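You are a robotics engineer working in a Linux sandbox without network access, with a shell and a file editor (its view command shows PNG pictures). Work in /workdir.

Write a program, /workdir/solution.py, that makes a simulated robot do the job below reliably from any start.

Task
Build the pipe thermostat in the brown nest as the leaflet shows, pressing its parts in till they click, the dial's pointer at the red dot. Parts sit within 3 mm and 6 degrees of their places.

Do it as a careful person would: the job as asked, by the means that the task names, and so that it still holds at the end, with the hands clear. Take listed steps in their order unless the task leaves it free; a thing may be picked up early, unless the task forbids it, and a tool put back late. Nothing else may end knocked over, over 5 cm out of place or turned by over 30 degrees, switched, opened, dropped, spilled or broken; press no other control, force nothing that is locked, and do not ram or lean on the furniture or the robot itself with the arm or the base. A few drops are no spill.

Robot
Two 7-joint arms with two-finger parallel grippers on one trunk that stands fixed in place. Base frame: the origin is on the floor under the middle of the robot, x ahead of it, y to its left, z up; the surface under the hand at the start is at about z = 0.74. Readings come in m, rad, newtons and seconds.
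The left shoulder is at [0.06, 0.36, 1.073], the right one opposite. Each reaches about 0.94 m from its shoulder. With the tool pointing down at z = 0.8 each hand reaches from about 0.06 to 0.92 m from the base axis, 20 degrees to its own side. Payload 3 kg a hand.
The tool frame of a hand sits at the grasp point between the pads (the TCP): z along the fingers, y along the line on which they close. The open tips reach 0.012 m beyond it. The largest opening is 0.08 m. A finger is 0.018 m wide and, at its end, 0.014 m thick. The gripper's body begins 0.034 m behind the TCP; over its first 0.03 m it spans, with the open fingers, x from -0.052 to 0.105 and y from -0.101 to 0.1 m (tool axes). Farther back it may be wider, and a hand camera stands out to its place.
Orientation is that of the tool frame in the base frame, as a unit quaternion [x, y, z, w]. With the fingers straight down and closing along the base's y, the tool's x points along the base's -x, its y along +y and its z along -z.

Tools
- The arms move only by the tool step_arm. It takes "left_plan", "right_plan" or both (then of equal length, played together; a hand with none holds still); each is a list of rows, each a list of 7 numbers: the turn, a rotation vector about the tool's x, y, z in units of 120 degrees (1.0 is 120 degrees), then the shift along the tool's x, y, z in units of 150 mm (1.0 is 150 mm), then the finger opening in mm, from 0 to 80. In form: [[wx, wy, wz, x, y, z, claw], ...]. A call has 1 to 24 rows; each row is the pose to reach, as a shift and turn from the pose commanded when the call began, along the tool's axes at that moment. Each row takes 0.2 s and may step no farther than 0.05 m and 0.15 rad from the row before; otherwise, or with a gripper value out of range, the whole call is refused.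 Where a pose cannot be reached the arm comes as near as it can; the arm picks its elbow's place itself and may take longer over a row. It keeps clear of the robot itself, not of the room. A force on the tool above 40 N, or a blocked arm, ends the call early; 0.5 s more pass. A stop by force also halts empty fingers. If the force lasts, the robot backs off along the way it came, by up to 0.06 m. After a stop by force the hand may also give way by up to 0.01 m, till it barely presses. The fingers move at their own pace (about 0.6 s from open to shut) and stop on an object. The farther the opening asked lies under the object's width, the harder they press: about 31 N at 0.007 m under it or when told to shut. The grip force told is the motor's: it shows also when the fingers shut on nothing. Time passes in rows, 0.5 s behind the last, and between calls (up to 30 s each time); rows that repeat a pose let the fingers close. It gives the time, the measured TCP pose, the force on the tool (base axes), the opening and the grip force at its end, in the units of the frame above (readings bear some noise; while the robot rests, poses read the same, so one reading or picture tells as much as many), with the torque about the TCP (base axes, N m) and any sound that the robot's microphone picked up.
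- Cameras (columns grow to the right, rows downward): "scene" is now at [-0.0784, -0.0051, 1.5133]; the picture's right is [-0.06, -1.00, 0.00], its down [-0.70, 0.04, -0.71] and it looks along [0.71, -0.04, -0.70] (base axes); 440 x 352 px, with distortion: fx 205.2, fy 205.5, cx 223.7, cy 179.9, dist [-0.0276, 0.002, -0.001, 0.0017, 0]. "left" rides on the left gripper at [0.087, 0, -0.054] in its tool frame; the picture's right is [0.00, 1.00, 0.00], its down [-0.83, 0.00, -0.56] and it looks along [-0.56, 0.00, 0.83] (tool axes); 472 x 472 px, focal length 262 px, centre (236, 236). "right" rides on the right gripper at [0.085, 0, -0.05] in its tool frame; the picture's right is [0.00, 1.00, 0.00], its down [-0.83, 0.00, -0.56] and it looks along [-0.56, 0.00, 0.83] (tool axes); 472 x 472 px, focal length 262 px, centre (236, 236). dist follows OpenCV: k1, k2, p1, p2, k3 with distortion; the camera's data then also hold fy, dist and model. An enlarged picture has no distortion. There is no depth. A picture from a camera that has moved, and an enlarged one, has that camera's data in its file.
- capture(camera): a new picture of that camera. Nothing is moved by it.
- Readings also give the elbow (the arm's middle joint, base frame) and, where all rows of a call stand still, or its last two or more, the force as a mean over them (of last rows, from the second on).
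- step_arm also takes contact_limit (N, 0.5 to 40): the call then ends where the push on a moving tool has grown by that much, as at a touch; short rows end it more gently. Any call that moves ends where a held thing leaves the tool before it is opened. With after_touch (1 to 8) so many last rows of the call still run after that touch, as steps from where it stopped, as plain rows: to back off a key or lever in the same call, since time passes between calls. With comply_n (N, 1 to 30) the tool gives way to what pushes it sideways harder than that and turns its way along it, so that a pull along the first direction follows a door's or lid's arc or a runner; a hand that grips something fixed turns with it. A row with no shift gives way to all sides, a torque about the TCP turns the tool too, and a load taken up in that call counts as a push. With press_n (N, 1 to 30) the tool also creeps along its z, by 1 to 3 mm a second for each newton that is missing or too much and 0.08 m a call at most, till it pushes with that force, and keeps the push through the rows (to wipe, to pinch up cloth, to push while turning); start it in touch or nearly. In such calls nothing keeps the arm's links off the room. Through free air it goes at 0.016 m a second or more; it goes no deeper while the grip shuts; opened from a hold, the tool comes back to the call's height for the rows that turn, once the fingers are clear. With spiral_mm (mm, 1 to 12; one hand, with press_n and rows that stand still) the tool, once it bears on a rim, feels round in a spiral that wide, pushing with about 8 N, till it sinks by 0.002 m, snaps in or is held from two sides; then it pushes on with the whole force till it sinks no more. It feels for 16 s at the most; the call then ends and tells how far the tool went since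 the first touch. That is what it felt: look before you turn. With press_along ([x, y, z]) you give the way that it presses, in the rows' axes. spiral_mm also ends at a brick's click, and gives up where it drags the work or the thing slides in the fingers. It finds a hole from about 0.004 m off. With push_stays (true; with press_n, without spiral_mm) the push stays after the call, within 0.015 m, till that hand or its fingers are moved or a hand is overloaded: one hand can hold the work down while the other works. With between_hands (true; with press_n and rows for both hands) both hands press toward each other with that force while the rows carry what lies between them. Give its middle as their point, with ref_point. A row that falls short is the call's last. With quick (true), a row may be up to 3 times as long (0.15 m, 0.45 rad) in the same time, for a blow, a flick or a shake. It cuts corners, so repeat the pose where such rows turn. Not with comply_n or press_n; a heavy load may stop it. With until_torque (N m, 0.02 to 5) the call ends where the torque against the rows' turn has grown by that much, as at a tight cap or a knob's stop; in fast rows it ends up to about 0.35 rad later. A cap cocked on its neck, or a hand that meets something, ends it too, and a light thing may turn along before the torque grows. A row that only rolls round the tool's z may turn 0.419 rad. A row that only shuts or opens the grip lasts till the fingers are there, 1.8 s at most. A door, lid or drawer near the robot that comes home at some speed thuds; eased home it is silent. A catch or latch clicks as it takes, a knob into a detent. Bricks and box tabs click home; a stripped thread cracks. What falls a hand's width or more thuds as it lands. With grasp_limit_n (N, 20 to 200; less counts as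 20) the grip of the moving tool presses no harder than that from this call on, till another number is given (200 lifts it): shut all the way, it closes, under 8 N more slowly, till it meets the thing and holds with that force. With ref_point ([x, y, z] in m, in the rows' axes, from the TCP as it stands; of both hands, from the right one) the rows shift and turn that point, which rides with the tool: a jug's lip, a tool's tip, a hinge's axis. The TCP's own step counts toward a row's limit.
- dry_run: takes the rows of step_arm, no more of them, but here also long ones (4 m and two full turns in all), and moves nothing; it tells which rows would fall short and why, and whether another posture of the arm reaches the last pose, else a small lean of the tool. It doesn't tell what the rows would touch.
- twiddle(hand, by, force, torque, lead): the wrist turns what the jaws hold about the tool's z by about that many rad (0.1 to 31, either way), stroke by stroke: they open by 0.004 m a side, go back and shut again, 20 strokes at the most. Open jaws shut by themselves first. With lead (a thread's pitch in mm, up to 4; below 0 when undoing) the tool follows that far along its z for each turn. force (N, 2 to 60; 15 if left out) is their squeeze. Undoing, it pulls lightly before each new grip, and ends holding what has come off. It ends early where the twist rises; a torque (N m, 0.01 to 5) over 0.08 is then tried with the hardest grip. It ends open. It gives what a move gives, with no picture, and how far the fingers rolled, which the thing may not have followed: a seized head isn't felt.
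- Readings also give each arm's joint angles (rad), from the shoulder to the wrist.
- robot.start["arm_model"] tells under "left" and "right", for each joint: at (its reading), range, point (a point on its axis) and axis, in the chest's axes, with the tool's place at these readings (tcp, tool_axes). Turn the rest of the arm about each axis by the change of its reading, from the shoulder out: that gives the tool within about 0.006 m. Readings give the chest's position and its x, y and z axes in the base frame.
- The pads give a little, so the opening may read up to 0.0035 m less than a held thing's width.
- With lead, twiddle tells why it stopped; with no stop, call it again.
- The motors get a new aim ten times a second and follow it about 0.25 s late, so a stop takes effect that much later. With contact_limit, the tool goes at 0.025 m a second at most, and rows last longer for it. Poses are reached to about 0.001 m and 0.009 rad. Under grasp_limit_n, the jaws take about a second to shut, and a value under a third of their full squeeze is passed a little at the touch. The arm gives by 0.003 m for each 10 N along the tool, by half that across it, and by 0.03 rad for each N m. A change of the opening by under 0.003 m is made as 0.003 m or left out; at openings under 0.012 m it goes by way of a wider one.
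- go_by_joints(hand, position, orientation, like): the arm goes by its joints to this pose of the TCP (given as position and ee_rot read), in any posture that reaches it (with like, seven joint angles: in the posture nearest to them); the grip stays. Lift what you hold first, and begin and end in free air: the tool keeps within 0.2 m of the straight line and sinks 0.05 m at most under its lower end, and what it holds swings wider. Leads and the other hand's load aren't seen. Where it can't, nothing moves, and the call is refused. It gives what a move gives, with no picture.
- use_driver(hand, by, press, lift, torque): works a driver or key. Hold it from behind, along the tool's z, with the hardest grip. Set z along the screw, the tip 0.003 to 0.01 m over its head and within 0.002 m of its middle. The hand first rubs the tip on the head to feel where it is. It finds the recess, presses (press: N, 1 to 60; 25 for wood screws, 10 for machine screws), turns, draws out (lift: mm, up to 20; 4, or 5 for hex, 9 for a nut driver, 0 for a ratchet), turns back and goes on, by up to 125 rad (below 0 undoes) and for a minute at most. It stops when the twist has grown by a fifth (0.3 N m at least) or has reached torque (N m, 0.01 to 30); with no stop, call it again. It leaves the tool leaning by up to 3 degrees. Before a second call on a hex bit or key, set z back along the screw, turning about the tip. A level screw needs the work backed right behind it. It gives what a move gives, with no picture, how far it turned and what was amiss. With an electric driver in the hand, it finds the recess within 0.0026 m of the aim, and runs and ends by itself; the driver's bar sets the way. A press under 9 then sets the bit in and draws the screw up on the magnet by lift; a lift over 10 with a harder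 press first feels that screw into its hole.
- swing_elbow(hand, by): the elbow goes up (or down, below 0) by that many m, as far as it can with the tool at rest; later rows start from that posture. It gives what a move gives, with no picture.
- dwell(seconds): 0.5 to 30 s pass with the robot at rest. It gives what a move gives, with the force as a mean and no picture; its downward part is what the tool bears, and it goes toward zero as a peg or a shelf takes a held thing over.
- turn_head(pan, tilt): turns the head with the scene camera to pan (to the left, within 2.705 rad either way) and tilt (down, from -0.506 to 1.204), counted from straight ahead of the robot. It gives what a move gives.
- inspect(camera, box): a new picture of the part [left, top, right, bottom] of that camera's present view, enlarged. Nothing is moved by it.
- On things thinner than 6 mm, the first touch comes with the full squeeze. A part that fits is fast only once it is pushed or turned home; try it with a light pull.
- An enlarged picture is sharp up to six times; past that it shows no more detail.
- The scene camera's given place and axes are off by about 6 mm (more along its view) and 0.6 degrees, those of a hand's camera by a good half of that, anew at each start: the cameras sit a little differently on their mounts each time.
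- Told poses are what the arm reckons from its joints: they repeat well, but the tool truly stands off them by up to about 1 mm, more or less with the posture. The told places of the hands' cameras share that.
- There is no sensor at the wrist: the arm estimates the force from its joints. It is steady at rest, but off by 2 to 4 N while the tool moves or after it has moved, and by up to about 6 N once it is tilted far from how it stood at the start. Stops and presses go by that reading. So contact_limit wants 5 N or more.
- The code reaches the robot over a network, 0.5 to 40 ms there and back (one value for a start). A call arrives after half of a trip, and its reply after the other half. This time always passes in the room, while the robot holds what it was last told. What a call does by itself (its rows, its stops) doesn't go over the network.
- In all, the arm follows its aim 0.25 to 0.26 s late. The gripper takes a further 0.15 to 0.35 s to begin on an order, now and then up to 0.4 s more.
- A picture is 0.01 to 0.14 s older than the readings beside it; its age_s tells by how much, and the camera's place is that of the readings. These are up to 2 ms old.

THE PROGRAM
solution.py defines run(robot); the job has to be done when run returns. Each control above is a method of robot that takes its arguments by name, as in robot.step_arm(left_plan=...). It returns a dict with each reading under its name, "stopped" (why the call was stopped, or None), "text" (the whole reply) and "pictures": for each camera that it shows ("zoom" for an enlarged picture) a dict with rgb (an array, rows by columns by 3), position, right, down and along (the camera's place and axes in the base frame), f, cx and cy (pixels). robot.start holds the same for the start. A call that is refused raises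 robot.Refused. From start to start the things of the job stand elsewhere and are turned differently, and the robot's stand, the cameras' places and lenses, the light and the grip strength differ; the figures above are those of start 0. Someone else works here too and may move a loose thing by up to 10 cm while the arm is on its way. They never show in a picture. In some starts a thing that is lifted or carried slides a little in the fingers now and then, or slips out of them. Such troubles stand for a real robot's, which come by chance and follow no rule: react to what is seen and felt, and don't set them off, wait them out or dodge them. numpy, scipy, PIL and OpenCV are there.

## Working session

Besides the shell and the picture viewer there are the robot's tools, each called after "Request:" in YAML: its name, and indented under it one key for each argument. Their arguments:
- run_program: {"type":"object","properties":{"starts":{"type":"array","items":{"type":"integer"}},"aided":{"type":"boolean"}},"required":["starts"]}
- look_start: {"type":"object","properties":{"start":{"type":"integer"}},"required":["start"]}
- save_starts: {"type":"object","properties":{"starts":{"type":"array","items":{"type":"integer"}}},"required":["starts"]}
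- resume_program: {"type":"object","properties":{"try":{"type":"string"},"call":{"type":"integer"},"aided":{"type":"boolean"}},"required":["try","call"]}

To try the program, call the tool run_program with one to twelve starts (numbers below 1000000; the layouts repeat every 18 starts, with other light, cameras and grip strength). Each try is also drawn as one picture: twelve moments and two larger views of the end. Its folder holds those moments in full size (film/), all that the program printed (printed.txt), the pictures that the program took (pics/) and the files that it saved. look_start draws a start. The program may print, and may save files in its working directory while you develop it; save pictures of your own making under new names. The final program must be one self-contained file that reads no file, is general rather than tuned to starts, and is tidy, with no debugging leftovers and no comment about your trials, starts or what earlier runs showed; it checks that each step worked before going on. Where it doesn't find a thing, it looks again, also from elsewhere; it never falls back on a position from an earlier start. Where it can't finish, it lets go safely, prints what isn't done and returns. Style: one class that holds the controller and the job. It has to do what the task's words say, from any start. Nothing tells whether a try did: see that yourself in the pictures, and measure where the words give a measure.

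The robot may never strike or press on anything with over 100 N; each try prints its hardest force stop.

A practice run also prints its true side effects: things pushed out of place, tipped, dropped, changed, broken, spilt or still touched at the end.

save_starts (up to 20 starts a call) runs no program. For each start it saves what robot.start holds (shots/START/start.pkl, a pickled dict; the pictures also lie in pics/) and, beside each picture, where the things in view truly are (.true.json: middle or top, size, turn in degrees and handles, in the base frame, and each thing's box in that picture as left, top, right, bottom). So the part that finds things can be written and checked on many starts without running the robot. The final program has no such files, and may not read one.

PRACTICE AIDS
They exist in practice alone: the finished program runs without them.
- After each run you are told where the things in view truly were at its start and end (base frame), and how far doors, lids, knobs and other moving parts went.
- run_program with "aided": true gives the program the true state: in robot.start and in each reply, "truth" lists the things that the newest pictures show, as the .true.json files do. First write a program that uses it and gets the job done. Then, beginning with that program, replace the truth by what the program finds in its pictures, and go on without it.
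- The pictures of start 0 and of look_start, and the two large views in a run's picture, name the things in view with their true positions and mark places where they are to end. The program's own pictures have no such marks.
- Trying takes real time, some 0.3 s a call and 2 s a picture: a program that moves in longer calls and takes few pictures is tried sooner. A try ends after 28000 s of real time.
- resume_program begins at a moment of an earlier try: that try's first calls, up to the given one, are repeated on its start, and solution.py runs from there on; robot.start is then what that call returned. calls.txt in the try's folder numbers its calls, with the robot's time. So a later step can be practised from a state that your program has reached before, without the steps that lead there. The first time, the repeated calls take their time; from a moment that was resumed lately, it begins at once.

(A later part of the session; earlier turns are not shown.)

View /workdir/view/m.png

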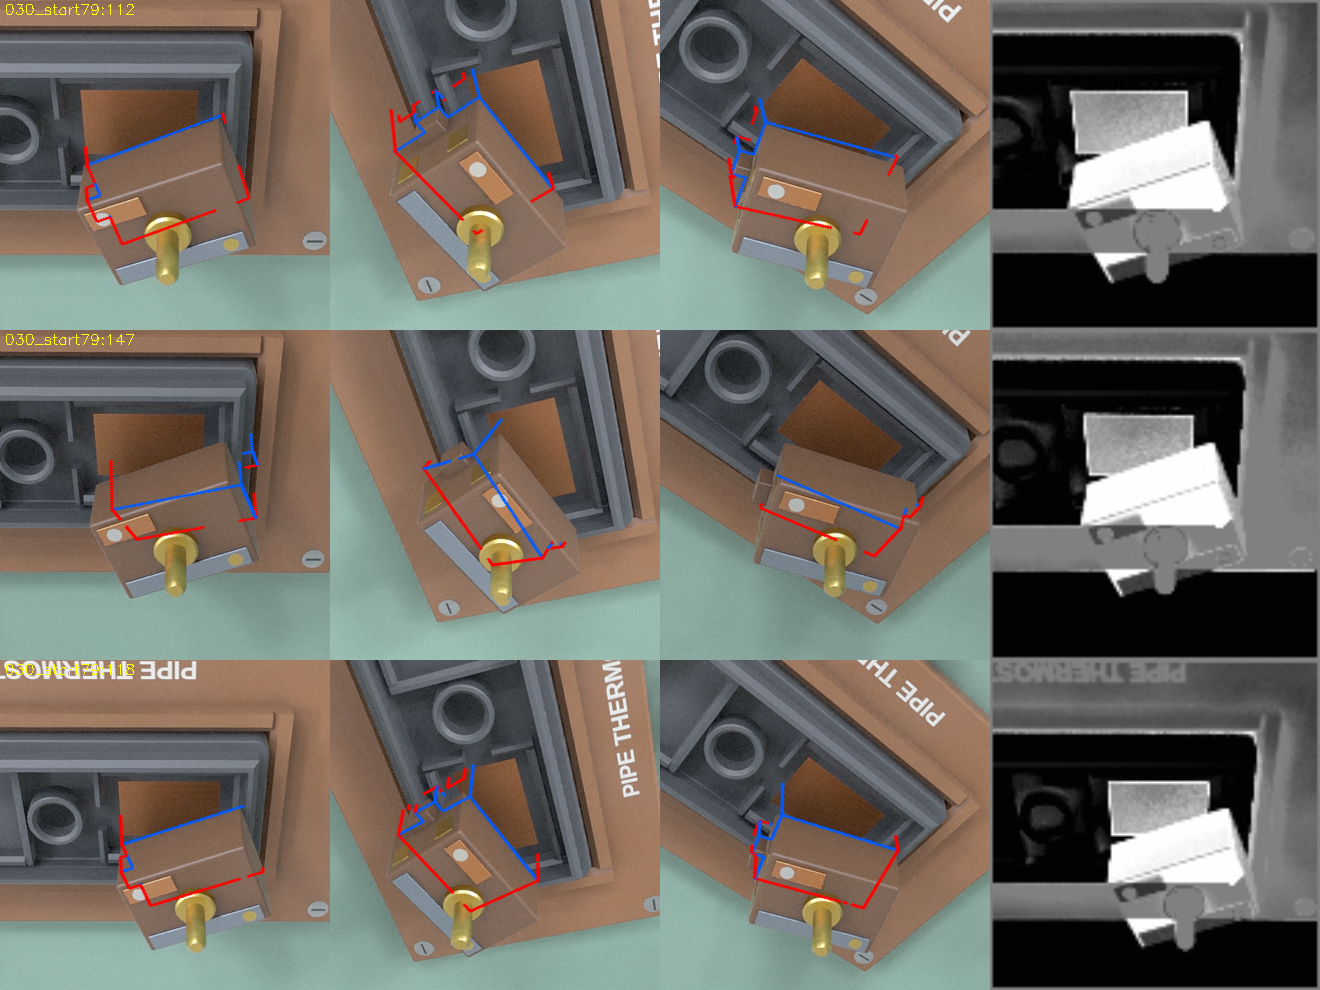

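```bash
cd /workdir; wc -l src/*.py; cat src/a_geom.py src/a_parts.py src/b_init.py
```

```text
  293 src/a_geom.py
  158 src/a_parts.py
   59 src/b_init.py
  173 src/c_vision.py
  137 src/d_arm.py
   89 src/e_world.py
  209 src/f_survey.py
  155 src/g_plan.py
  308 src/h_job.py
 1581 total
"""Builds the pipe thermostat in its nest.

Every part is known by its shape.  The hand cameras fit these shapes to what they see, a planner
picks grips that the arms can reach, and each part is pressed home and checked before the next.
Lengths are in metres, except in the shapes and grips, which are given in millimetres.
"""
from itertools import product
from types import SimpleNamespace as Record

import cv2
import numpy as np
from scipy.spatial.transform import Rotation

MM = 0.001
DEG = np.pi / 180
X, Y, Z = np.eye(3)
HANDS = ("left", "right")
SIDES = (-1, 1)
TABLE_Z = 0.74
MAP_CORNER, MAP_SIZE = np.array([0.2, -0.8]), (1100, 1600)  # the map of the bench has cells of 1 mm
UNSEEN, BEHIND, CLUTTER, BARE = range(4)  # what the pictures tell of a cell
COLOURS = {"table": (110, 150, 130), "black": (42, 43, 47), "white": (195, 198, 192), "brown": (88, 62, 50),
           "nest": (140, 88, 62), "orange": (200, 112, 52), "brass": (150, 132, 50), "red": (180, 60, 60),
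           "steel": (135, 145, 148)}


# ---------------------------------------------------------------------------------- poses

def pose(shift=(0, 0, 0), turn=(0, 0, 0)):
    """The 4 x 4 pose with this shift and this rotation vector or matrix."""
    result = np.eye(4)
    turn = np.array(turn, float)
    result[:3, :3] = turn if turn.ndim == 2 else Rotation.from_rotvec(turn).as_matrix()
    result[:3, 3] = shift
    return result


def inverse(t):
    return pose(-t[:3, :3].T @ t[:3, 3], t[:3, :3].T)


def moved(t, points):
    return np.asarray(points) @ t[:3, :3].T + t[:3, 3]


def carried(poses, points):
    """The points as each of many poses carries them."""
    return points @ poses[:, :3, :3].transpose(0, 2, 1) + poses[:, None, :3, 3]


def raised(t, height):
    return pose(Z * height) @ t


def backed(tool, distance):
    """The tool's pose drawn back upward, along the faces of its pads."""
    return pose(unit(Z - tool[:3, 1] * tool[2, 1]) * distance) @ tool


def twist(t):
    """Shift and rotation vector of a pose, as six numbers."""
    return np.r_[t[:3, 3], Rotation.from_matrix(t[:3, :3]).as_rotvec()]


def close(first, second, distance, angle):
    apart = twist(inverse(first) @ second)
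    return np.linalg.norm(apart[:3]) < distance and np.linalg.norm(apart[3:]) < angle


def unit(vectors):
    return vectors / (np.linalg.norm(vectors, axis=-1, keepdims=True) + 1e-12)


# --------------------------------------------------------------------------------- shapes

def loft(rings, colour, rounding=0.0):
    """A convex body through rings of corners: its corners, face planes and edges."""
    rings = np.array(rings, float) * MM
    count, size = rings.shape[:2]
    corners = rings.reshape(-1, 3)
    index = np.arange(count * size).reshape(count, size)
    faces = [index[0], index[-1]] + [index[[k, k, k + 1, k + 1], [i, (i + 1) % size, (i + 1) % size, i]]
                                     for k in range(count - 1) for i in range(size)]
    planes, sides = [], {}
    for face in faces:
        ring = corners[face] - corners[face].mean(0)
        normal = np.cross(ring, np.roll(ring, -1, 0)).sum(0)
        normal /= np.linalg.norm(normal) * np.sign(normal @ (corners[face].mean(0) - corners.mean(0)))
        planes.append(np.r_[normal, -normal @ corners[face].mean(0)])
        for a, b in zip(face, np.roll(face, -1)):
            sides.setdefault((min(a, b), max(a, b)), []).append(normal)
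    edges = [(corners[a], corners[b], *normals) for (a, b), normals in sides.items()]
    return Record(corners=corners, planes=np.array(planes), edges=edges, colour=colour, under=None,
                  rounding=rounding * MM)


def decal(outline, normal, colour, under):
    """A flat patch of one colour on a face of another."""
    corners = np.array(outline, float) * MM
    edges = [(a, b, normal, unit(np.cross(b - a, normal)) * np.sign(np.cross(b - a, normal) @ (a - corners.mean(0))))
             for a, b in zip(corners, np.roll(corners, -1, 0))]
    return Record(corners=corners, planes=None, edges=edges, colour=colour, under=under, rounding=0.0)


def screen(body):
    """A body that hides things, but whose own edges are not looked for."""
    body.edges = []
    return body


def rectangle(a0, a1, b0, b1, level, axis=2, radius=0.0):
    """Outline across an axis; a and b are the other two axes in their order."""
    outline = np.array([(a1, b1), (a0, b1), (a0, b0), (a1, b0)], float)
    if radius:
        angles = (np.arange(4)[:, None] + np.linspace(0, 1, 4)) * np.pi / 2
        centres = outline - radius * np.sign(outline - outline.mean(0))
        outline = (centres[:, None] + radius * np.stack([np.cos(angles), np.sin(angles)], -1)).reshape(-1, 2)
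    return np.insert(outline, axis, level, axis=1)


def circle(a, b, radius, level, axis=2, sides=24):
    angles = np.arange(sides) * 2 * np.pi / sides
    return np.insert(np.c_[a + radius * np.cos(angles), b + radius * np.sin(angles)], axis, level, axis=1)


def box(x0, x1, y0, y1, z0, z1, colour, rounding=0.0, radius=0.0):
    return loft([rectangle(x0, x1, y0, y1, z, 2, radius) for z in (z0, z1)], colour, rounding)


def lathe(profile, colour, a=0.0, b=0.0, axis=2):
    return loft([circle(a, b, radius, level, axis) for radius, level in profile], colour)


def rail(axis, start, end, profile, colour):
    """A bar along x or y with a cross-section of (sideways, height) corners."""
    return loft([np.insert(np.array(profile, float), axis, level, axis=1) for level in (start, end)], colour)


def fence(x, half_x, half_y, thick, z0, z1, bevel, colour, gap=0.0, outward=False):
    """Four bevelled walls round a pocket; the wall at +x may have a gap."""
    def section(inner, side):
        inside, outside = inner, inner + side * thick
        if outward:
            inside, outside, side = outside, inside, -side
        return [(inside, z0), (outside, z0), (outside, z1), (inside + side * bevel, z1), (inside, z1 - bevel)]

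    wide = half_y + thick
    ends = [(-wide, -gap), (gap, wide)] if gap else [(-wide, wide)]
    return ([rail(0, x - half_x, x + half_x, section(side * half_y, side), colour) for side in SIDES]
            + [rail(1, -wide, wide, section(x - half_x, -1), colour)]
            + [rail(1, a, b, section(x + half_x, 1), colour) for a, b in ends])


def depth_in(body, points):
    """How deep each point lies in a convex body; below zero outside it."""
    return -(points @ body.planes[:, :3].T + body.planes[:, 3]).max(-1)


def shape(pieces, spacing, backdrop="table"):
    """Joins bodies and decals into one shape with sample points along the edges that lie bare."""
    names = list(COLOURS)
    bodies = [piece for piece in pieces if piece.planes is not None]
    table = []
    for piece in pieces:
        rows = []
        for a, b, first, second in piece.edges:
            count = max(1, int(np.linalg.norm(b - a) / (spacing * MM) + 0.41))
            tail = [*unit(b - a), *first, *second, piece.rounding, names.index(piece.colour),
                    names.index(piece.under) if piece.under else -1]
            rows += [[*(a + (b - a) * (k + 0.5) / count), *tail] for k in range(count)]
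        rows = np.reshape(rows, (-1, 15))
        for body in bodies:
            if piece.under is None and body is not piece and body.colour == piece.colour:
                for out, back in ((slice(6, 9), slice(9, 12)), (slice(9, 12), slice(6, 9))):
                    aside = unit(rows[:, back] - rows[:, out] * (rows[:, out] * rows[:, back]).sum(1, keepdims=True))
                    rows = rows[depth_in(body, rows[:, :3] + 0.02 * MM * (rows[:, out] - 4 * aside)) < 0]
        table.append(rows)
    rows = np.vstack(table)
    corners = np.vstack([body.corners for body in bodies])
    centre = np.average([body.corners.mean(0) for body in bodies], 0, [np.ptp(body.corners, 0).prod() for body in bodies])
    return Record(points=rows[:, :3], along=rows[:, 3:6], first=rows[:, 6:9], second=rows[:, 9:12],
                  rounding=rows[:, 12], colour=rows[:, 13].astype(int), under=rows[:, 14].astype(int),
                  bodies=bodies, planes=np.vstack([body.planes for body in bodies]),
                  starts=np.cumsum([0] + [len(body.planes) for body in bodies[:-1]]),
                  body_colours=np.array([names.index(body.colour) for body in bodies]),
                  backdrop=names.index(backdrop), corners=corners, low=corners.min(0), high=corners.max(0),
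                  middle=(corners.min(0) + corners.max(0)) / 2, centre=centre,
                  radius=np.linalg.norm(np.ptp(corners, axis=0)) / 2)


def cast(things, eye, targets):
    """Distance from the eye to the first body on the ray through each target, and that body's colour."""
    rays = unit(targets - eye)
    depth, colour = np.full(len(rays), np.inf), np.zeros(len(rays), int)
    for form, place in things:
        near = np.flatnonzero(np.linalg.norm(np.cross(rays, moved(place, form.middle) - eye), axis=1) < form.radius)
        offset = (moved(inverse(place), eye) @ form.planes[:, :3].T + form.planes[:, 3])[None]
        slope = rays[near] @ place[:3, :3] @ form.planes[:, :3].T
        slope[np.abs(slope) < 1e-9] = 1e-9
        crossing = -offset / slope
        enter = np.maximum.reduceat(np.where(slope < 0, crossing, -np.inf), form.starts, axis=1)
        leave = np.minimum.reduceat(np.where(slope > 0, crossing, np.inf), form.starts, axis=1)
        enter[(enter > leave) | (enter < 0)] = np.inf
        nearer = enter.min(1) < depth[near]
        depth[near[nearer]], colour[near[nearer]] = enter.min(1)[nearer], form.body_colours[enter.argmin(1)][nearer]
    return depth, colour


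def project(view, points):
    local = moved(inverse(view.pose), points)
    return view.centre + view.f * local[..., :2] / np.maximum(local[..., 2:], 1e-3)


def on_level(view, pixels, z):
    """Where the rays through these pixels meet the level z."""
    rays = np.insert((np.asarray(pixels, float) - view.centre) / view.f, 2, 1.0, axis=-1) @ view.pose[:3, :3].T
    return view.pose[:3, 3] + rays * (z - view.pose[2, 3]) / np.minimum(rays[..., 2:], -1e-3)


def silhouette(things, view, margin=0):
    """The pixels that these things cover in a view."""
    mask = np.zeros(view.rgb.shape[:2], np.uint8)
    for form, place in things:
        for body in form.bodies:
            pixels = np.clip(project(view, moved(place, body.corners)), -2e4, 2e4)
            cv2.fillConvexPoly(mask, cv2.convexHull(np.round(pixels).astype(np.int32)), 1)
    return widened(mask, margin) > 0


def widened(image, radius):
    return cv2.dilate(image, cv2.getStructuringElement(cv2.MORPH_ELLIPSE, (2 * int(radius) + 1,) * 2))


def map_grid():
    return np.moveaxis(np.mgrid[:MAP_SIZE[0], :MAP_SIZE[1]], 0, -1) * MM + MAP_CORNER


def cells(points):
    """The cells of the bench's map that these points lie over."""
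    index = np.clip(((points[..., :2] - MAP_CORNER) / MM + 0.5).astype(np.int32), 0, np.array(MAP_SIZE) - 1)
    return index[..., 0], index[..., 1]


def resting(form, turn, where, yaw):
    """The pose of a shape that lies on the bench, turned so, with its middle over a point."""
    place = pose(turn=Z * yaw) @ pose(turn=turn)
    middle = moved(place, form.middle)
    return pose([where[0] - middle[0], where[1] - middle[1], TABLE_Z - moved(place, form.corners)[:, 2].min()]) @ place


def tumbles(form, where):
    """Poses of a shape with its centre at a point, turned every way in steps of some 15 degrees."""
    angles = [(yaw * DEG, np.arccos(1 - (k + 0.5) / 70), 2.4 * k) for k in range(140) for yaw in range(0, 360, 15)]
    return [pose(where, turn) @ pose(-form.centre) for turn in Rotation.from_euler("ZYZ", angles).as_matrix()]


def lattice(*counts):
    """All points with whole coordinates of up to these counts either way."""
    return np.moveaxis(np.mgrid[tuple(slice(-count, count + 1) for count in counts)], 0, -1).reshape(-1, len(counts))


def patches(mask):
    """The connected patches of a mask that are more than specks, the largest first."""
    _, labels, stats, _ = cv2.connectedComponentsWithStats(
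        cv2.morphologyEx(mask.astype(np.uint8), cv2.MORPH_OPEN, np.ones((3, 3))))
    return [labels == k for k in 1 + np.argsort(-stats[1:, 4]) if stats[k, 4] >= 25]


def extent(points):
    """The middle of some points, and how far they spread from it."""
    where = (points.min(0) + points.max(0)) / 2
    return where, np.linalg.norm(points - where, axis=1).max()


def sampled(view, points):
    """The colours that a view shows at a table of points."""
    return cv2.remap(view.rgb, project(view, points).astype(np.float32), None, cv2.INTER_LINEAR,
                     borderMode=cv2.BORDER_REPLICATE)


def tones(rgb):
    """Brightness, redness and yellowness on a log scale, so that steps do not depend on the light."""
    r, g, b = np.moveaxis(np.log(np.asarray(rgb, np.float32) + 18), -1, 0)
    return np.stack([(r + g + b) / 3, 2.5 * (r - g), 1.2 * (g - b)], -1)


def shades(tone):
    """Sorts tones, taken relative to the table's, into table (0), dark (1), light (2) and brown (3)."""
    return np.select([tone[..., 1] < 0.25, tone[..., 1] > 0.9, tone[..., 0] > 0], [0, 3, 2], 1)


TONES = tones(list(COLOURS.values()))
TONE_SPREAD = np.array([0.45, 0.25, 0.2])


# ------------------------------------------------------------------------------ the things

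def nest_shape():
    screws = [decal(circle(81 * a, 45 * b, 3.95, 10.4, sides=12), Z, "steel", "nest") for a in SIDES for b in SIDES]
    return shape([box(-87.7, 87.7, -51.8, 51.8, 0, 10, "nest", 0.8), *screws,
                  *fence(0, 56.4, 26.4, 6.1, 10, 16, 2, "nest", 11)], 2.0)


def leaflet_shape():
    return shape([box(0, 5, -210, 210, z, z + 9.9, "white") for z in np.arange(30) * 9.9], 6.0)


def base_shape():
    def flank(z):
        return np.vstack([rectangle(-56, 56, -26, 26, z, 2, 3.8)[:8], [(-56, 19.7, z), (56, 19.7, z)]])

    return shape([box(-56, 56, -26, 26, 0, 4, "black", radius=3.8), box(55, 66, -10, 10, 0, 9, "black", 0.8),
                  *[loft([flank(z) * (1, side, 1) for z in (4, 9)], "black") for side in SIDES],
                  *[box(49.7 * side, 56 * side, -19.7, 19.7, 4, 9, "black") for side in SIDES],
                  *fence(0, 49.7, 19.7, 3, 9, 16, 1.2, "black", 7.2, outward=True),
                  *fence(-26, 20.3, 14.3, 2.8, 4, 10, 1.5, "black", 4.4), *fence(32, 9.3, 15.3, 2.8, 4, 10, 1.5, "black"),
                  lathe([(8.9, 4), (8.9, 12)], "black", 10),
                  decal(rectangle(-42.1, -9.9, -10.1, 10.1, 4.1), Z, "orange", "black")], 1.5)


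def switch_shape():
    tabs = [decal(rectangle(4.7 * side, 11 * side, 11, 19, 20.2, 0), X, "brass", "brown") for side in SIDES]
    return shape([box(-20, 20, -14, 14, 0, 22, "brown", 1), box(19, 24, -3.9, 3.9, 0, 8, "brown", 0.5), *tabs,
                  box(-18, 18, 7, 12.6, 22, 23, "steel"), box(3, 18, -12.6, -7, 22, 23, "orange"),
                  lathe([(6, 22), (6, 25.1), (5.1, 26)], "brass"), lathe([(2.8, 26), (2.8, 41), (1.9, 42)], "brass")], 0.8)


def terminal_shape():
    marks = []
    for side in SIDES:
        for y in (-10, 0, 10):
            marks += [decal(rectangle(y - 2.65, y + 2.65, 9.7, 15, 9.05 * side, 0), side * X, "black", "white"),
                      decal(circle(4.6 * side, y, 2.8, 22.3, sides=12), Z, "brass", "white")]
    return shape([box(-9, 9, -15, 15, 0, 22, "white", 0.8), *marks], 0.8)


def pilot_shape():
    return shape([lathe([(4.95, 0), (6.05, 1.1), (6.05, 28)], "white"),
                  lathe([(6.05, 28), (6.05, 34.15), (3.9, 36.6)], "orange")], 0.8)


def grommet_shape():
    return shape([*[box(2 * side, 5.2 * side, -10, 10, 0, 18.8, "black", 1) for side in SIDES],
                  box(-2, 2, -6.7, 6.7, 0, 17.7, "black"), lathe([(7.85, 5.2), (5.3, 14)], "black", 0, 8.4, 0)], 0.7)


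def cover_shape():
    return shape([box(-56, 56, -26, 26, 0, 28, "white", radius=3.8), decal(circle(-26, 0, 4.9, 28), Z, "black", "white"),
                  decal(circle(10, 0, 6.9, 28), Z, "black", "white"),
                  decal(circle(-26, 21, 2.4, 28, sides=12), Z, "red", "white")], 1.5)


def dial_shape():
    return shape([lathe([(15.75, 0), (15.75, 14.05), (14.8, 15.25)], "black"),
                  decal(rectangle(-1.26, 1.26, 1.9, 14.65, 15.35), Z, "white", "black")], 0.7)


def finger_shape(opening):
    """The two grooved pads and the fingers behind them, in the tool's frame."""
    tip = [(4.43 + 4.35 * np.cos(a), 7.37 + 4.35 * np.sin(a)) for a in np.linspace(0, np.pi / 2, 4)]
    outline = [(8.78, -5.8), *tip, *[(-x, z) for x, z in tip[::-1]], (-8.78, -5.8)]

    def ring(corners, y, mirror=1):
        return np.insert(np.array(corners) * (mirror, 1), 1, side * (opening / MM / 2 + y), axis=1)

    def quarters(groove):
        return ([(8.78, 3 + groove), *tip, (groove, 11.72), (groove, 3 + groove)],
                [(8.78, 3 - groove), (8.78, -5.8), (groove, -5.8), (groove, 3 - groove)])

    def band(z, inner, outer, half):
        return rectangle(-half, half, side * (opening / MM / 2 + inner), side * (opening / MM / 2 + outer), z)

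    pieces = []
    for side in SIDES:
        pieces += [loft([ring(face, 0, mirror), ring(foot, 1.54, mirror)], "black")
                   for face, foot in zip(quarters(2.2), quarters(0)) for mirror in SIDES]
        pieces += [loft([ring(outline, 1.54), ring(outline, 9.5)], "black"),
                   screen(loft([ring(outline, 9.5), ring(outline, 14.3)], "steel")),
                   screen(loft([band(-5.8, 8.5, 16, 8.8), band(-24, 17, 28, 10.5)], "black")),
                   screen(loft([band(-24, 8, 28, 10.5), band(-36, 0, 28, 10.5)], "steel"))]
    return shape(pieces, 0.7, backdrop="steel")


def hand_points(width, gap):
    """Points over the hand that opens by a gap on each side of a width: fine on the fingers, coarse on its body."""
    def block(xs, ys, zs):
        return np.stack(np.meshgrid(xs, ys, zs), -1).reshape(-1, 3)

    tip = [(8.8, z) for z in (-6, -3, 0, 3, 6)] + [(8.6, 8.8), (7.5, 10.6), (5.5, 11.8), (3, 12), (1, 12)]
    finger = [(x * side, y, z) for x, z in tip for side in SIDES for y in np.linspace(0.8, 14.3 + gap, 7)]
    for z, inner, outer in ((-9, 9, 18), (-13, 11, 21), (-18, 13, 24), (-24, 8, 28), (-30, 2, 28)):
        finger += list(block((-10.5, -3.5, 3.5, 10.5), np.linspace(inner, outer + gap, 4), z))
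    finger = np.array(finger) + Y * width / 2
    across = np.linspace(-102, 102, 21)
    body = [block((-22, -11, 0, 11, 22), across, -34), block((-29, 29), across, (-50, -70, -95)),
            block((-14, 0, 14), (-102, 102), (-50, -70, -95)), block((-52, -42, -32), (-18, -6, 6, 18), (-45, -60, -90)),
            *[block(x, (-21, -10, 0, 10, 21), z) for x, z in ((94, -48.6), (86, -54), (78, -59), (102, -61), (111, -74),
                                                               (95, -90), (64, -66), (50, -66), (38, -66))]]
    return Record(fine=np.vstack([finger, finger * (1, -1, 1)]) * MM, coarse=np.vstack(body) * MM)


def grips_of(form, holds, gap):
    """All tool poses on a part for its holds: closing axis, width, middle, how far back the pads may sit, a cost."""
    angles = (np.arange(4)[:, None] * 90 + [-35, -30, -25, -20, -10, 0, 10, 20, 25, 30, 35, 45]).ravel() * DEG
    groups = []
    for axis, width, middle, backs, *extra in holds:
        points, poses, costs = hand_points(width, gap), [], []
        own = np.vstack([points.fine, points.fine + Z * 1.2 * MM, points.coarse])
        start = unit(np.cross(axis, Z if abs(axis[2]) < 0.5 else X))
        for angle in angles:
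            way = Rotation.from_rotvec(axis * angle).apply(start)
            for side in SIDES:
                for back in backs:
                    poses.append(pose((np.array(middle) - way * (back + 3)) * MM,
                                      np.c_[np.cross(side * axis, way), side * axis, way]))
                    costs.append(0.03 * back + sum(extra))
        poses = np.array(poses)
        cloud = carried(poses, own)
        free = np.all([depth_in(body, cloud).max(1) < -0.3 * MM for body in form.bodies], axis=0)
        groups.append(Record(width=width * MM, opening=(width + 2 * gap) * MM, points=points, poses=poses[free],
                             costs=np.array(costs)[free]))
    return groups


def thing(name, form, ups, seat=(0, 0, 0), holds=(), symmetry=1, gap=3, leanings=()):
    """A thing of the job; ups are its own axes that point up when it lies flat, leanings when it lies aslant."""
    turns = [Rotation.align_vectors([Z], [unit(np.array(up))])[0].as_matrix() for up in (*ups, *leanings)]
    return Record(name=name, form=form, seat=pose(np.array(seat) * MM), grips=grips_of(form, holds, gap),
                  rests=turns[:len(ups)], falls=turns,
                  alike=np.array([pose(turn=Z * 2 * np.pi * k / symmetry) for k in range(symmetry)]),
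                  place=None, near=None, support=0.0, clicked=False, presses=0, home=False)


def part_list():
    """The parts in the leaflet's order, with their seats in the nest's frame."""
    spokes = [np.array([np.cos(a), np.sin(a), 0]) for a in np.arange(12) * 15 * DEG]
    near, deep = range(0, 7, 2), range(2, 13, 2)
    return [
        thing("base shell", base_shape(), [Z], (0, 0, 10), [(Y, 45.4, (0, 0, 18.2), (1.6, 2.3, 3, 3.7))], gap=6),
        thing("switch", switch_shape(), [Y, Z, -Y, X], (-26, 0, 14),
              [(Y, 28, (0, 0, 12), deep), (X, 40, (0, 0, 14), deep), (X, 44, (2, 0, 6), near, 0.2),
               (Z, 22, (-15.8, 0, 11), near, 0.2), (X, 40, (0, 0, 19.5), (4, 6), 0.8)]),
        thing("terminal block", terminal_shape(), [X, Z, Y, -Z], (32, 0, 14),
              [(Y, 30, (0, 0, 11), deep), (X, 18, (0, 0, 11), range(2, 15, 2)), (Z, 22, (0, 0, 11), deep)], 2),
        thing("pilot light", pilot_shape(), [X, Z], (10, 0, 14),
              [(Y, 12, (0, 0, 22), deep), (Z, 36.6, (0, 0, 18.3), (4, 5, 6, 7))], 24),
        thing("grommet", grommet_shape(), [Z, X, Y, -Y, -Z], (51.2, 0, 19),
              [(Y, 20, (0, 0, 9.4), deep), (X, 19.2, (4.4, 0, 8.4), near), (Z, 18.8, (0, 0, 9.4), near)],
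              leanings=[(-0.52, 0, -0.86), (-0.48, 0.88, 0), (-0.48, -0.88, 0), (-0.34, 0, 0.94), -X]),
        thing("cover", cover_shape(), [Z], (0, 0, 19), [(Y, 52, (0, 0, 16), deep)]),
        thing("dial", dial_shape(), [Z], (-26, 0, 47.5), [(axis, 31.4, (0, 0, 8), (2, 4, 6)) for axis in spokes])]
STRETCHED = 0.5  # the elbow's angle at the arm's longest reach
OUTLOOKS = [("right", 0.69, 0.0, 1.03, 0), ("right", 0.69, -0.3, 1.03, 0), ("left", 0.69, 0.3, 1.03, 0),
            ("left", 0.74, 0.14, 1.04, 0), ("right", 0.74, -0.16, 1.04, 0), ("right", 0.66, -0.42, 1.0, -30),
            ("left", 0.62, 0.0, 0.94, 0), ("left", 0.66, 0.34, 0.98, 20)]
WALL_FROM_NEST = 0.555
FARTHEST = 0.97  # no hand reaches a part farther ahead
HOVER, LOW, ENTRY = 0.05, 0.021, 0.011
TAKING, LEAVING, CARRYING, SEATING, TIPPING = (Record(care=care, lean=lean, tilt=tilt * DEG) for care, lean, tilt in (
    (0.3, 0.6, 62), (0.3, 0.1, 62), (1.0, 0.1, 62), (3.0, 0.1, 62), (0.1, 0.1, 100)))
LYING = (0.005, 0.005, 0.001, 0.004, 0.004, 0.2)
HELD = (0.002, 0.0005, 0.001, 0.01, 0.08, 0.015)
SLID = (0.005, 0.0005, 0.005, 0.02, 0.25, 0.03)
FIXED = (0.002, 0.002, 0.001, 0.004, 0.004, 0.02)
NESTED = (0.0004, 0.0004, 0.0001, 0.001, 0.001, 0.004)
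SEATED = (0.001, 0.001, 0.001, 0.02, 0.02, 0.1)
SPUN = (0.0003, 0.0003, 0.0003, 0.002, 0.002, 0.3)
SLIDES = [(0.88, 0.06, (-4, 0, 4), (-1, 4), (-12, 0, 12)),
          (0.6, 0.3, range(-15, 16, 5), range(-5, 21, 5), range(-60, 61, 15))]
OVERTURNED = pose(Z * 18.8 * MM, X * np.pi)  # the grommet looks much the same upside down
FALLEN = (0.01, 0.01, 0.01, 0.3, 0.3, 0.3)


def upright(yaw=0.0, tilt=0.0):
    """A tool pointing down; at yaw 0 its camera is on the robot's side, and a tilt raises the camera."""
    return pose(turn=Z * yaw) @ pose(turn=Y * (np.pi + tilt))


def headroom(form, place, tool):
    """How far a tool has to rise for its fingers to be well clear of a part."""
    return max(HOVER, moved(place, form.corners)[:, 2].max() - tool[2, 3] + 0.03)


class ThermostatBuilder:
    def __init__(self, robot):
        self.robot = robot
        self.state = dict(robot.start)
        self.aim = {hand: self.tool(hand) for hand in HANDS}
        self.opening = {hand: 0.08 for hand in HANDS}
        self.shoulder = {hand: np.array(robot.start["arm_model"][hand]["point"][0][:2]) for hand in HANDS}
        self.lens = {}
        for hand in HANDS:
            picture = robot.start["pictures"][hand]
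            axes = Rotation.from_matrix(np.c_[picture["right"], picture["down"], picture["along"]]).as_matrix()
            self.lens[hand] = Record(on_tool=inverse(self.tool(hand)) @ pose(picture["position"], axes), f=picture["f"],
                                     centre=np.array([picture["cx"], picture["cy"]]) - 0.5, size=len(picture["rgb"]),
                                     tint=np.zeros(3))

        self.nest = thing("nest", nest_shape(), [Z])
        self.leaflet = thing("leaflet", leaflet_shape(), [np.array([-np.sin(27 * DEG), 0, np.cos(27 * DEG)])])
        self.parts = part_list()
        self.base, *_, self.grommet, self.cover, self.dial = self.parts
        self.frame = None  # the pose of what is being built; it has a little play in the nest
        self.front = None
        self.ground = np.full(MAP_SIZE, UNSEEN, np.uint8)
        self.clutter_height = 0.03
        self.strays = []  # patches on the bench that are no known thing
        self.load = None
        self.clicked = False
        self.chart()
```

```bash
cd /workdir; cat src/c_vision.py
```

```text
    # ------------------------------------------------------------------------ fitting shapes

    @staticmethod
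    def edge_points(form, place, eye, chosen):
        """The chosen edge samples in the room, moved onto the rounded surface, and their outward direction."""
        own_eye = moved(inverse(place), eye)
        points, first, second = form.points[chosen], form.first[chosen], form.second[chosen]
        sight = unit(own_eye - points)
        flat = form.under[chosen] >= 0
        rim = ~flat & ((sight * first).sum(1) * (sight * second).sum(1) < 0)
        across = unit(np.cross(form.along[chosen], sight))
        across *= np.sign((across * np.where(flat[:, None], second, first + second)).sum(1, keepdims=True))
        surface = np.where(rim[:, None], across, unit(first + second))
        points = points + form.rounding[chosen, None] * (surface - first - second)
        return moved(place, points), across @ place[:3, :3].T

    def visible_edges(self, form, place, view, others=()):
        """Edge samples that the view shows, each with the step of tone that is expected across it."""
        eye = view.pose[:3, 3]
        sight = unit(moved(inverse(place), eye) - form.points)
        first, second = (sight * form.first).sum(1), (sight * form.second).sum(1)
        flat = form.under >= 0
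        rim = ~flat & (first * second < 0)
        crease = ~flat & (np.minimum(first, second) > 0.05) & ((form.first * form.second).sum(1) < 0.8)
        chosen = np.flatnonzero(rim | crease | flat & (first > 0.2))
        points, across = self.edge_points(form, place, eye, chosen)
        pixels = project(view, points)
        distance = np.linalg.norm(points - eye, axis=1)
        things = [(form, place), *others]
        inner = cast(things, eye, points - 0.3 * MM * across)[0]
        outer, behind = cast(things, eye, points + 0.6 * MM * across)
        floor = (eye[2] - TABLE_Z) / np.maximum(unit(eye - points)[:, 2], 1e-3)
        behind = np.where(flat[chosen], form.under[chosen], np.where(outer < floor, behind, form.backdrop))
        keep = ((np.minimum(inner, outer) > distance - 2.5 * MM) & (inner < distance + 8 * MM)
                & (pixels > 4).all(1) & (pixels < np.array(view.rgb.shape[1::-1]) - 5).all(1))
        normals = unit(project(view, points + 0.1 * MM * across) - pixels)
        tangents = unit(project(view, points + 0.1 * MM * form.along[chosen] @ place[:3, :3].T) - pixels)
        normals = unit(normals - tangents * (normals * tangents).sum(1, keepdims=True))
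        step = np.where(crease[chosen, None], 0, TONES[behind] - TONES[form.colour[chosen]])
        return Record(chosen=chosen[keep], pixels=pixels[keep], normals=normals[keep], step=step[keep],
                      strong=np.abs(step[keep]).sum(1) > 0.1, scale=view.f / distance[keep])

    @staticmethod
    def measure_edges(view, edges, reach):
        """Looks up to reach across each edge; gives the offset in pixels and how clear the edge is."""
        pitch = max(0.5, reach * np.median(edges.scale) / 14)
        count = max(4, int(reach * np.median(edges.scale) / pitch + 1))
        half = max(1, int(round(2.0 / pitch)))
        offsets = np.arange(-count - half - 2, count + half + 3) * pitch
        line = edges.pixels[:, None] + offsets[:, None] * edges.normals[:, None]
        sideways = edges.normals[:, None, ::-1] * (1, -1) * max(1.2, pitch)
        rgb = sum(cv2.remap(view.rgb, (line + k * sideways).astype(np.float32), None, cv2.INTER_LINEAR,
                            borderMode=cv2.BORDER_REPLICATE).astype(np.float32) for k in (-1, 0, 1)) / 3
        tone = tones(rgb)
        jump = (tone[:, 2 * half:] - tone[:, :-2 * half])[:, 2:-2]
        expected = edges.step / ((edges.step ** 2).sum(1, keepdims=True) + 1e-6)
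        clear = np.where(edges.strong[:, None], np.einsum("nsc,nc->ns", jump, expected) / 0.5,
                         np.abs(jump[..., 0]) / 0.35)
        slope = np.linalg.norm(rgb[:, 2:] - rgb[:, :-2], axis=-1)[:, half - 1:len(offsets) - half - 1]
        peak = (slope[:, 2:-2] >= slope[:, 1:-3]) & (slope[:, 2:-2] >= slope[:, 3:-1])
        merit = np.tanh(np.maximum(clear, 0)) * peak * np.exp(-0.8 * (np.arange(-count, count + 1) / count) ** 2)
        best, rows = merit.argmax(1), np.arange(len(rgb))
        window = slope[rows[:, None], best[:, None] + np.arange(5)]
        window = (window - 0.7 * window.min(1, keepdims=True)) ** 2 + 1e-6
        offset = (best - count + window @ np.arange(-2, 3) / window.sum(1)) * pitch
        return offset, np.clip(clear[rows, best], 0, 1) * peak[rows, best]

    def fit(self, form, place, views, axes, spread, others=(), reaches=(2.5, 1.5, 0.8, 0.5, 0.5), prior=None):
        """Moves a shape onto its edges in the views, held to a prior pose by a spread along the axes."""
        frame = pose(moved(place, form.middle), axes)
        start = place if prior is None else prior
        state = twist(inverse(frame) @ place @ inverse(start) @ frame)
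        stiffness = np.diag(1 / np.square(spread))
        for reach in reaches:
            rows = []
            for view in views:
                edges = self.visible_edges(form, place, view, others)
                if len(edges.chosen) < 8:
                    continue
                offset, clear = self.measure_edges(view, edges, reach * MM)
                points = self.edge_points(form, place, view.pose[:3, 3], edges.chosen)[0]
                nudges = [frame @ pose(d[:3], d[3:]) @ inverse(frame) for d in np.eye(6) * 1e-5]
                slopes = np.stack([((project(view, moved(nudge, points)) - edges.pixels) * edges.normals).sum(1)
                                   for nudge in nudges], 1) * 1e5 / edges.scale[:, None]
                rows.append((slopes, offset / edges.scale, clear, np.maximum(0.4 * MM, 1.2 / edges.scale), edges.strong,
                             form.under[edges.chosen] >= 0))
            if not rows:
                return Record(place=place, support=0.0, seen=0, evidence=0.0)
            slopes, misses, clear, band, strong, marks = map(np.concatenate, zip(*rows))
            weights = clear ** 2 * np.where(strong, 1, 0.25)
            weights *= 25 * len(views) / max(weights.sum(), 25) / (0.15 * MM) ** 2
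            change = np.zeros(6)
            for width in (1.0, 0.6, 0.4, 0.3):
                robust = weights / (1 + ((misses - slopes @ change) / (width * reach * MM)) ** 2) ** 2
                change = np.linalg.solve(slopes.T @ (robust[:, None] * slopes) + stiffness,
                                         slopes.T @ (robust * misses) - stiffness @ state)
            state = state + change
            place = frame @ pose(state[:3], state[3:]) @ inverse(frame) @ start
        met = clear * (np.abs(misses - slopes @ change) < band)
        doubt = min(0.6 + met[marks].mean(), 1.0) if marks.sum() > 20 else 1.0
        return Record(place=place, support=doubt * met[strong].sum() / max(strong.sum(), 1), seen=int(strong.sum()),
                      evidence=(met - np.where(strong, 0.45, 0.3)).sum())

    def search(self, form, places, view, radius, others=(), keep=4):
        """Slides each of the places across the picture by up to radius; gives those that match best."""
        middle = moved(places[0], form.middle)
        scale = view.f / np.linalg.norm(middle - view.pose[:3, 3])
        shrink = min(1.0, 1 / (scale * max(0.6 * MM, form.radius / 45, radius / 40)))
        small = cv2.resize(view.rgb, None, fx=shrink, fy=shrink, interpolation=cv2.INTER_AREA)
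        span = int(radius * scale * shrink) + 1
        tone = np.pad(tones(cv2.GaussianBlur(small.astype(np.float32), (0, 0), 0.7)),
                      ((span + 2,) * 2, (span + 2,) * 2, (0, 0)), mode="edge")
        rightward, downward = (np.gradient(tone, axis=axis) * 3 for axis in (1, 0))
        maps, found = {}, []
        for place in places:
            edges = self.visible_edges(form, place, view, others)
            strong = np.flatnonzero(edges.strong)
            strong = strong[::len(strong) // 150 + 1]
            total = np.zeros((2 * span + 1,) * 2, np.float32)
            for k in strong:
                way = int(round(np.arctan2(edges.normals[k, 1], edges.normals[k, 0]) * 8 / np.pi)) % 16
                key = (way, *edges.step[k])
                if key not in maps:
                    jump = rightward * np.cos(way * np.pi / 8) + downward * np.sin(way * np.pi / 8)
                    match = jump @ edges.step[k] / (edges.step[k] @ edges.step[k])
                    maps[key] = np.clip(match / 0.5 - 0.1, 0, 1).astype(np.float32)
                u, v = ((edges.pixels[k] + 0.5) * shrink).astype(int) + 2
                total += maps[key][v:v + 2 * span + 1, u:u + 2 * span + 1]
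            if len(strong) > 15:
                v, u = np.unravel_index(total.argmax(), total.shape)
                middle = moved(place, form.middle)
                there = on_level(view, project(view, middle) + (np.array([u, v]) - span) / shrink, middle[2])
                found.append((total[v, u] / len(strong), pose(there - middle) @ place))
        best = []
        for _, place in sorted(found, key=lambda item: -item[0]):
            if len(best) < keep and all(np.linalg.norm(twist(inverse(b) @ place)[3:]) > 20 * DEG for b in best):
                best.append(place)
        return best

    @staticmethod
    def likeness(view, others):
        """A coarse view that tells for each colour how much better it explains a pixel than the known things do."""
        small = cv2.resize(view.rgb, None, fx=0.25, fy=0.25, interpolation=cv2.INTER_AREA)
        coarse = Record(pose=view.pose, f=view.f / 4, centre=(view.centre + 0.5) / 4 + 0.5)
        pixels = np.moveaxis(np.mgrid[1:len(small) + 1, 1:len(small) + 1][::-1], 0, -1)
        depth, colour = cast(others, view.pose[:3, 3], on_level(coarse, pixels, TABLE_Z).reshape(-1, 3))
        tone, colour = (tones(small) - view.tint) / TONE_SPREAD, colour.reshape(len(small), -1)
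        palette = TONES / TONE_SPREAD
        expected = palette[colour]
        for k in np.unique(colour):  # known things show in this light as most of their pixels do
            usual = np.median(tone[colour == k], axis=0)
            if np.linalg.norm(usual - palette[k]) < 2.5:
                expected[colour == k] = usual
        misfit = np.linalg.norm(tone - palette[:, None, None], axis=-1).clip(1, 3)
        gain = np.linalg.norm(tone - expected, axis=-1).clip(1, 3) - misfit
        coarse.gain, coarse.depth = np.pad(gain, ((0, 0), (1, 1), (1, 1))), np.pad(depth.reshape(len(small), -1), 1)
        return coarse

    @staticmethod
    def overlap(form, place, coarse_views, shifts):
        """The place shifted to where the shape's colours explain the most, and that gain as an area."""
        middle, pitch = moved(place, form.middle), form.radius / 8
        total = np.zeros(len(shifts))
        for view in coarse_views:
            eye = view.pose[:3, 3]
            targets = middle + pitch * lattice(8, 8, 0) @ view.pose[:3, :3].T
            depth, colour = cast([(form, place)], eye, targets)
            hit = np.isfinite(depth)
            points = eye + unit(targets[hit] - eye) * depth[hit, None] + shifts[:, None]
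            u, v = np.moveaxis(project(view, points).round().clip(0, len(view.depth) - 1).astype(int), -1, 0)
            shown = (np.linalg.norm(points - eye, axis=-1) < view.depth[v, u] + pitch) & (points[..., 2] > TABLE_Z - pitch)
            total += (view.gain[colour[hit], v, u] * shown).sum(1) * pitch ** 2
        return Record(place=pose(shifts[total.argmax()]) @ place, gain=total.max() / len(coarse_views))
```

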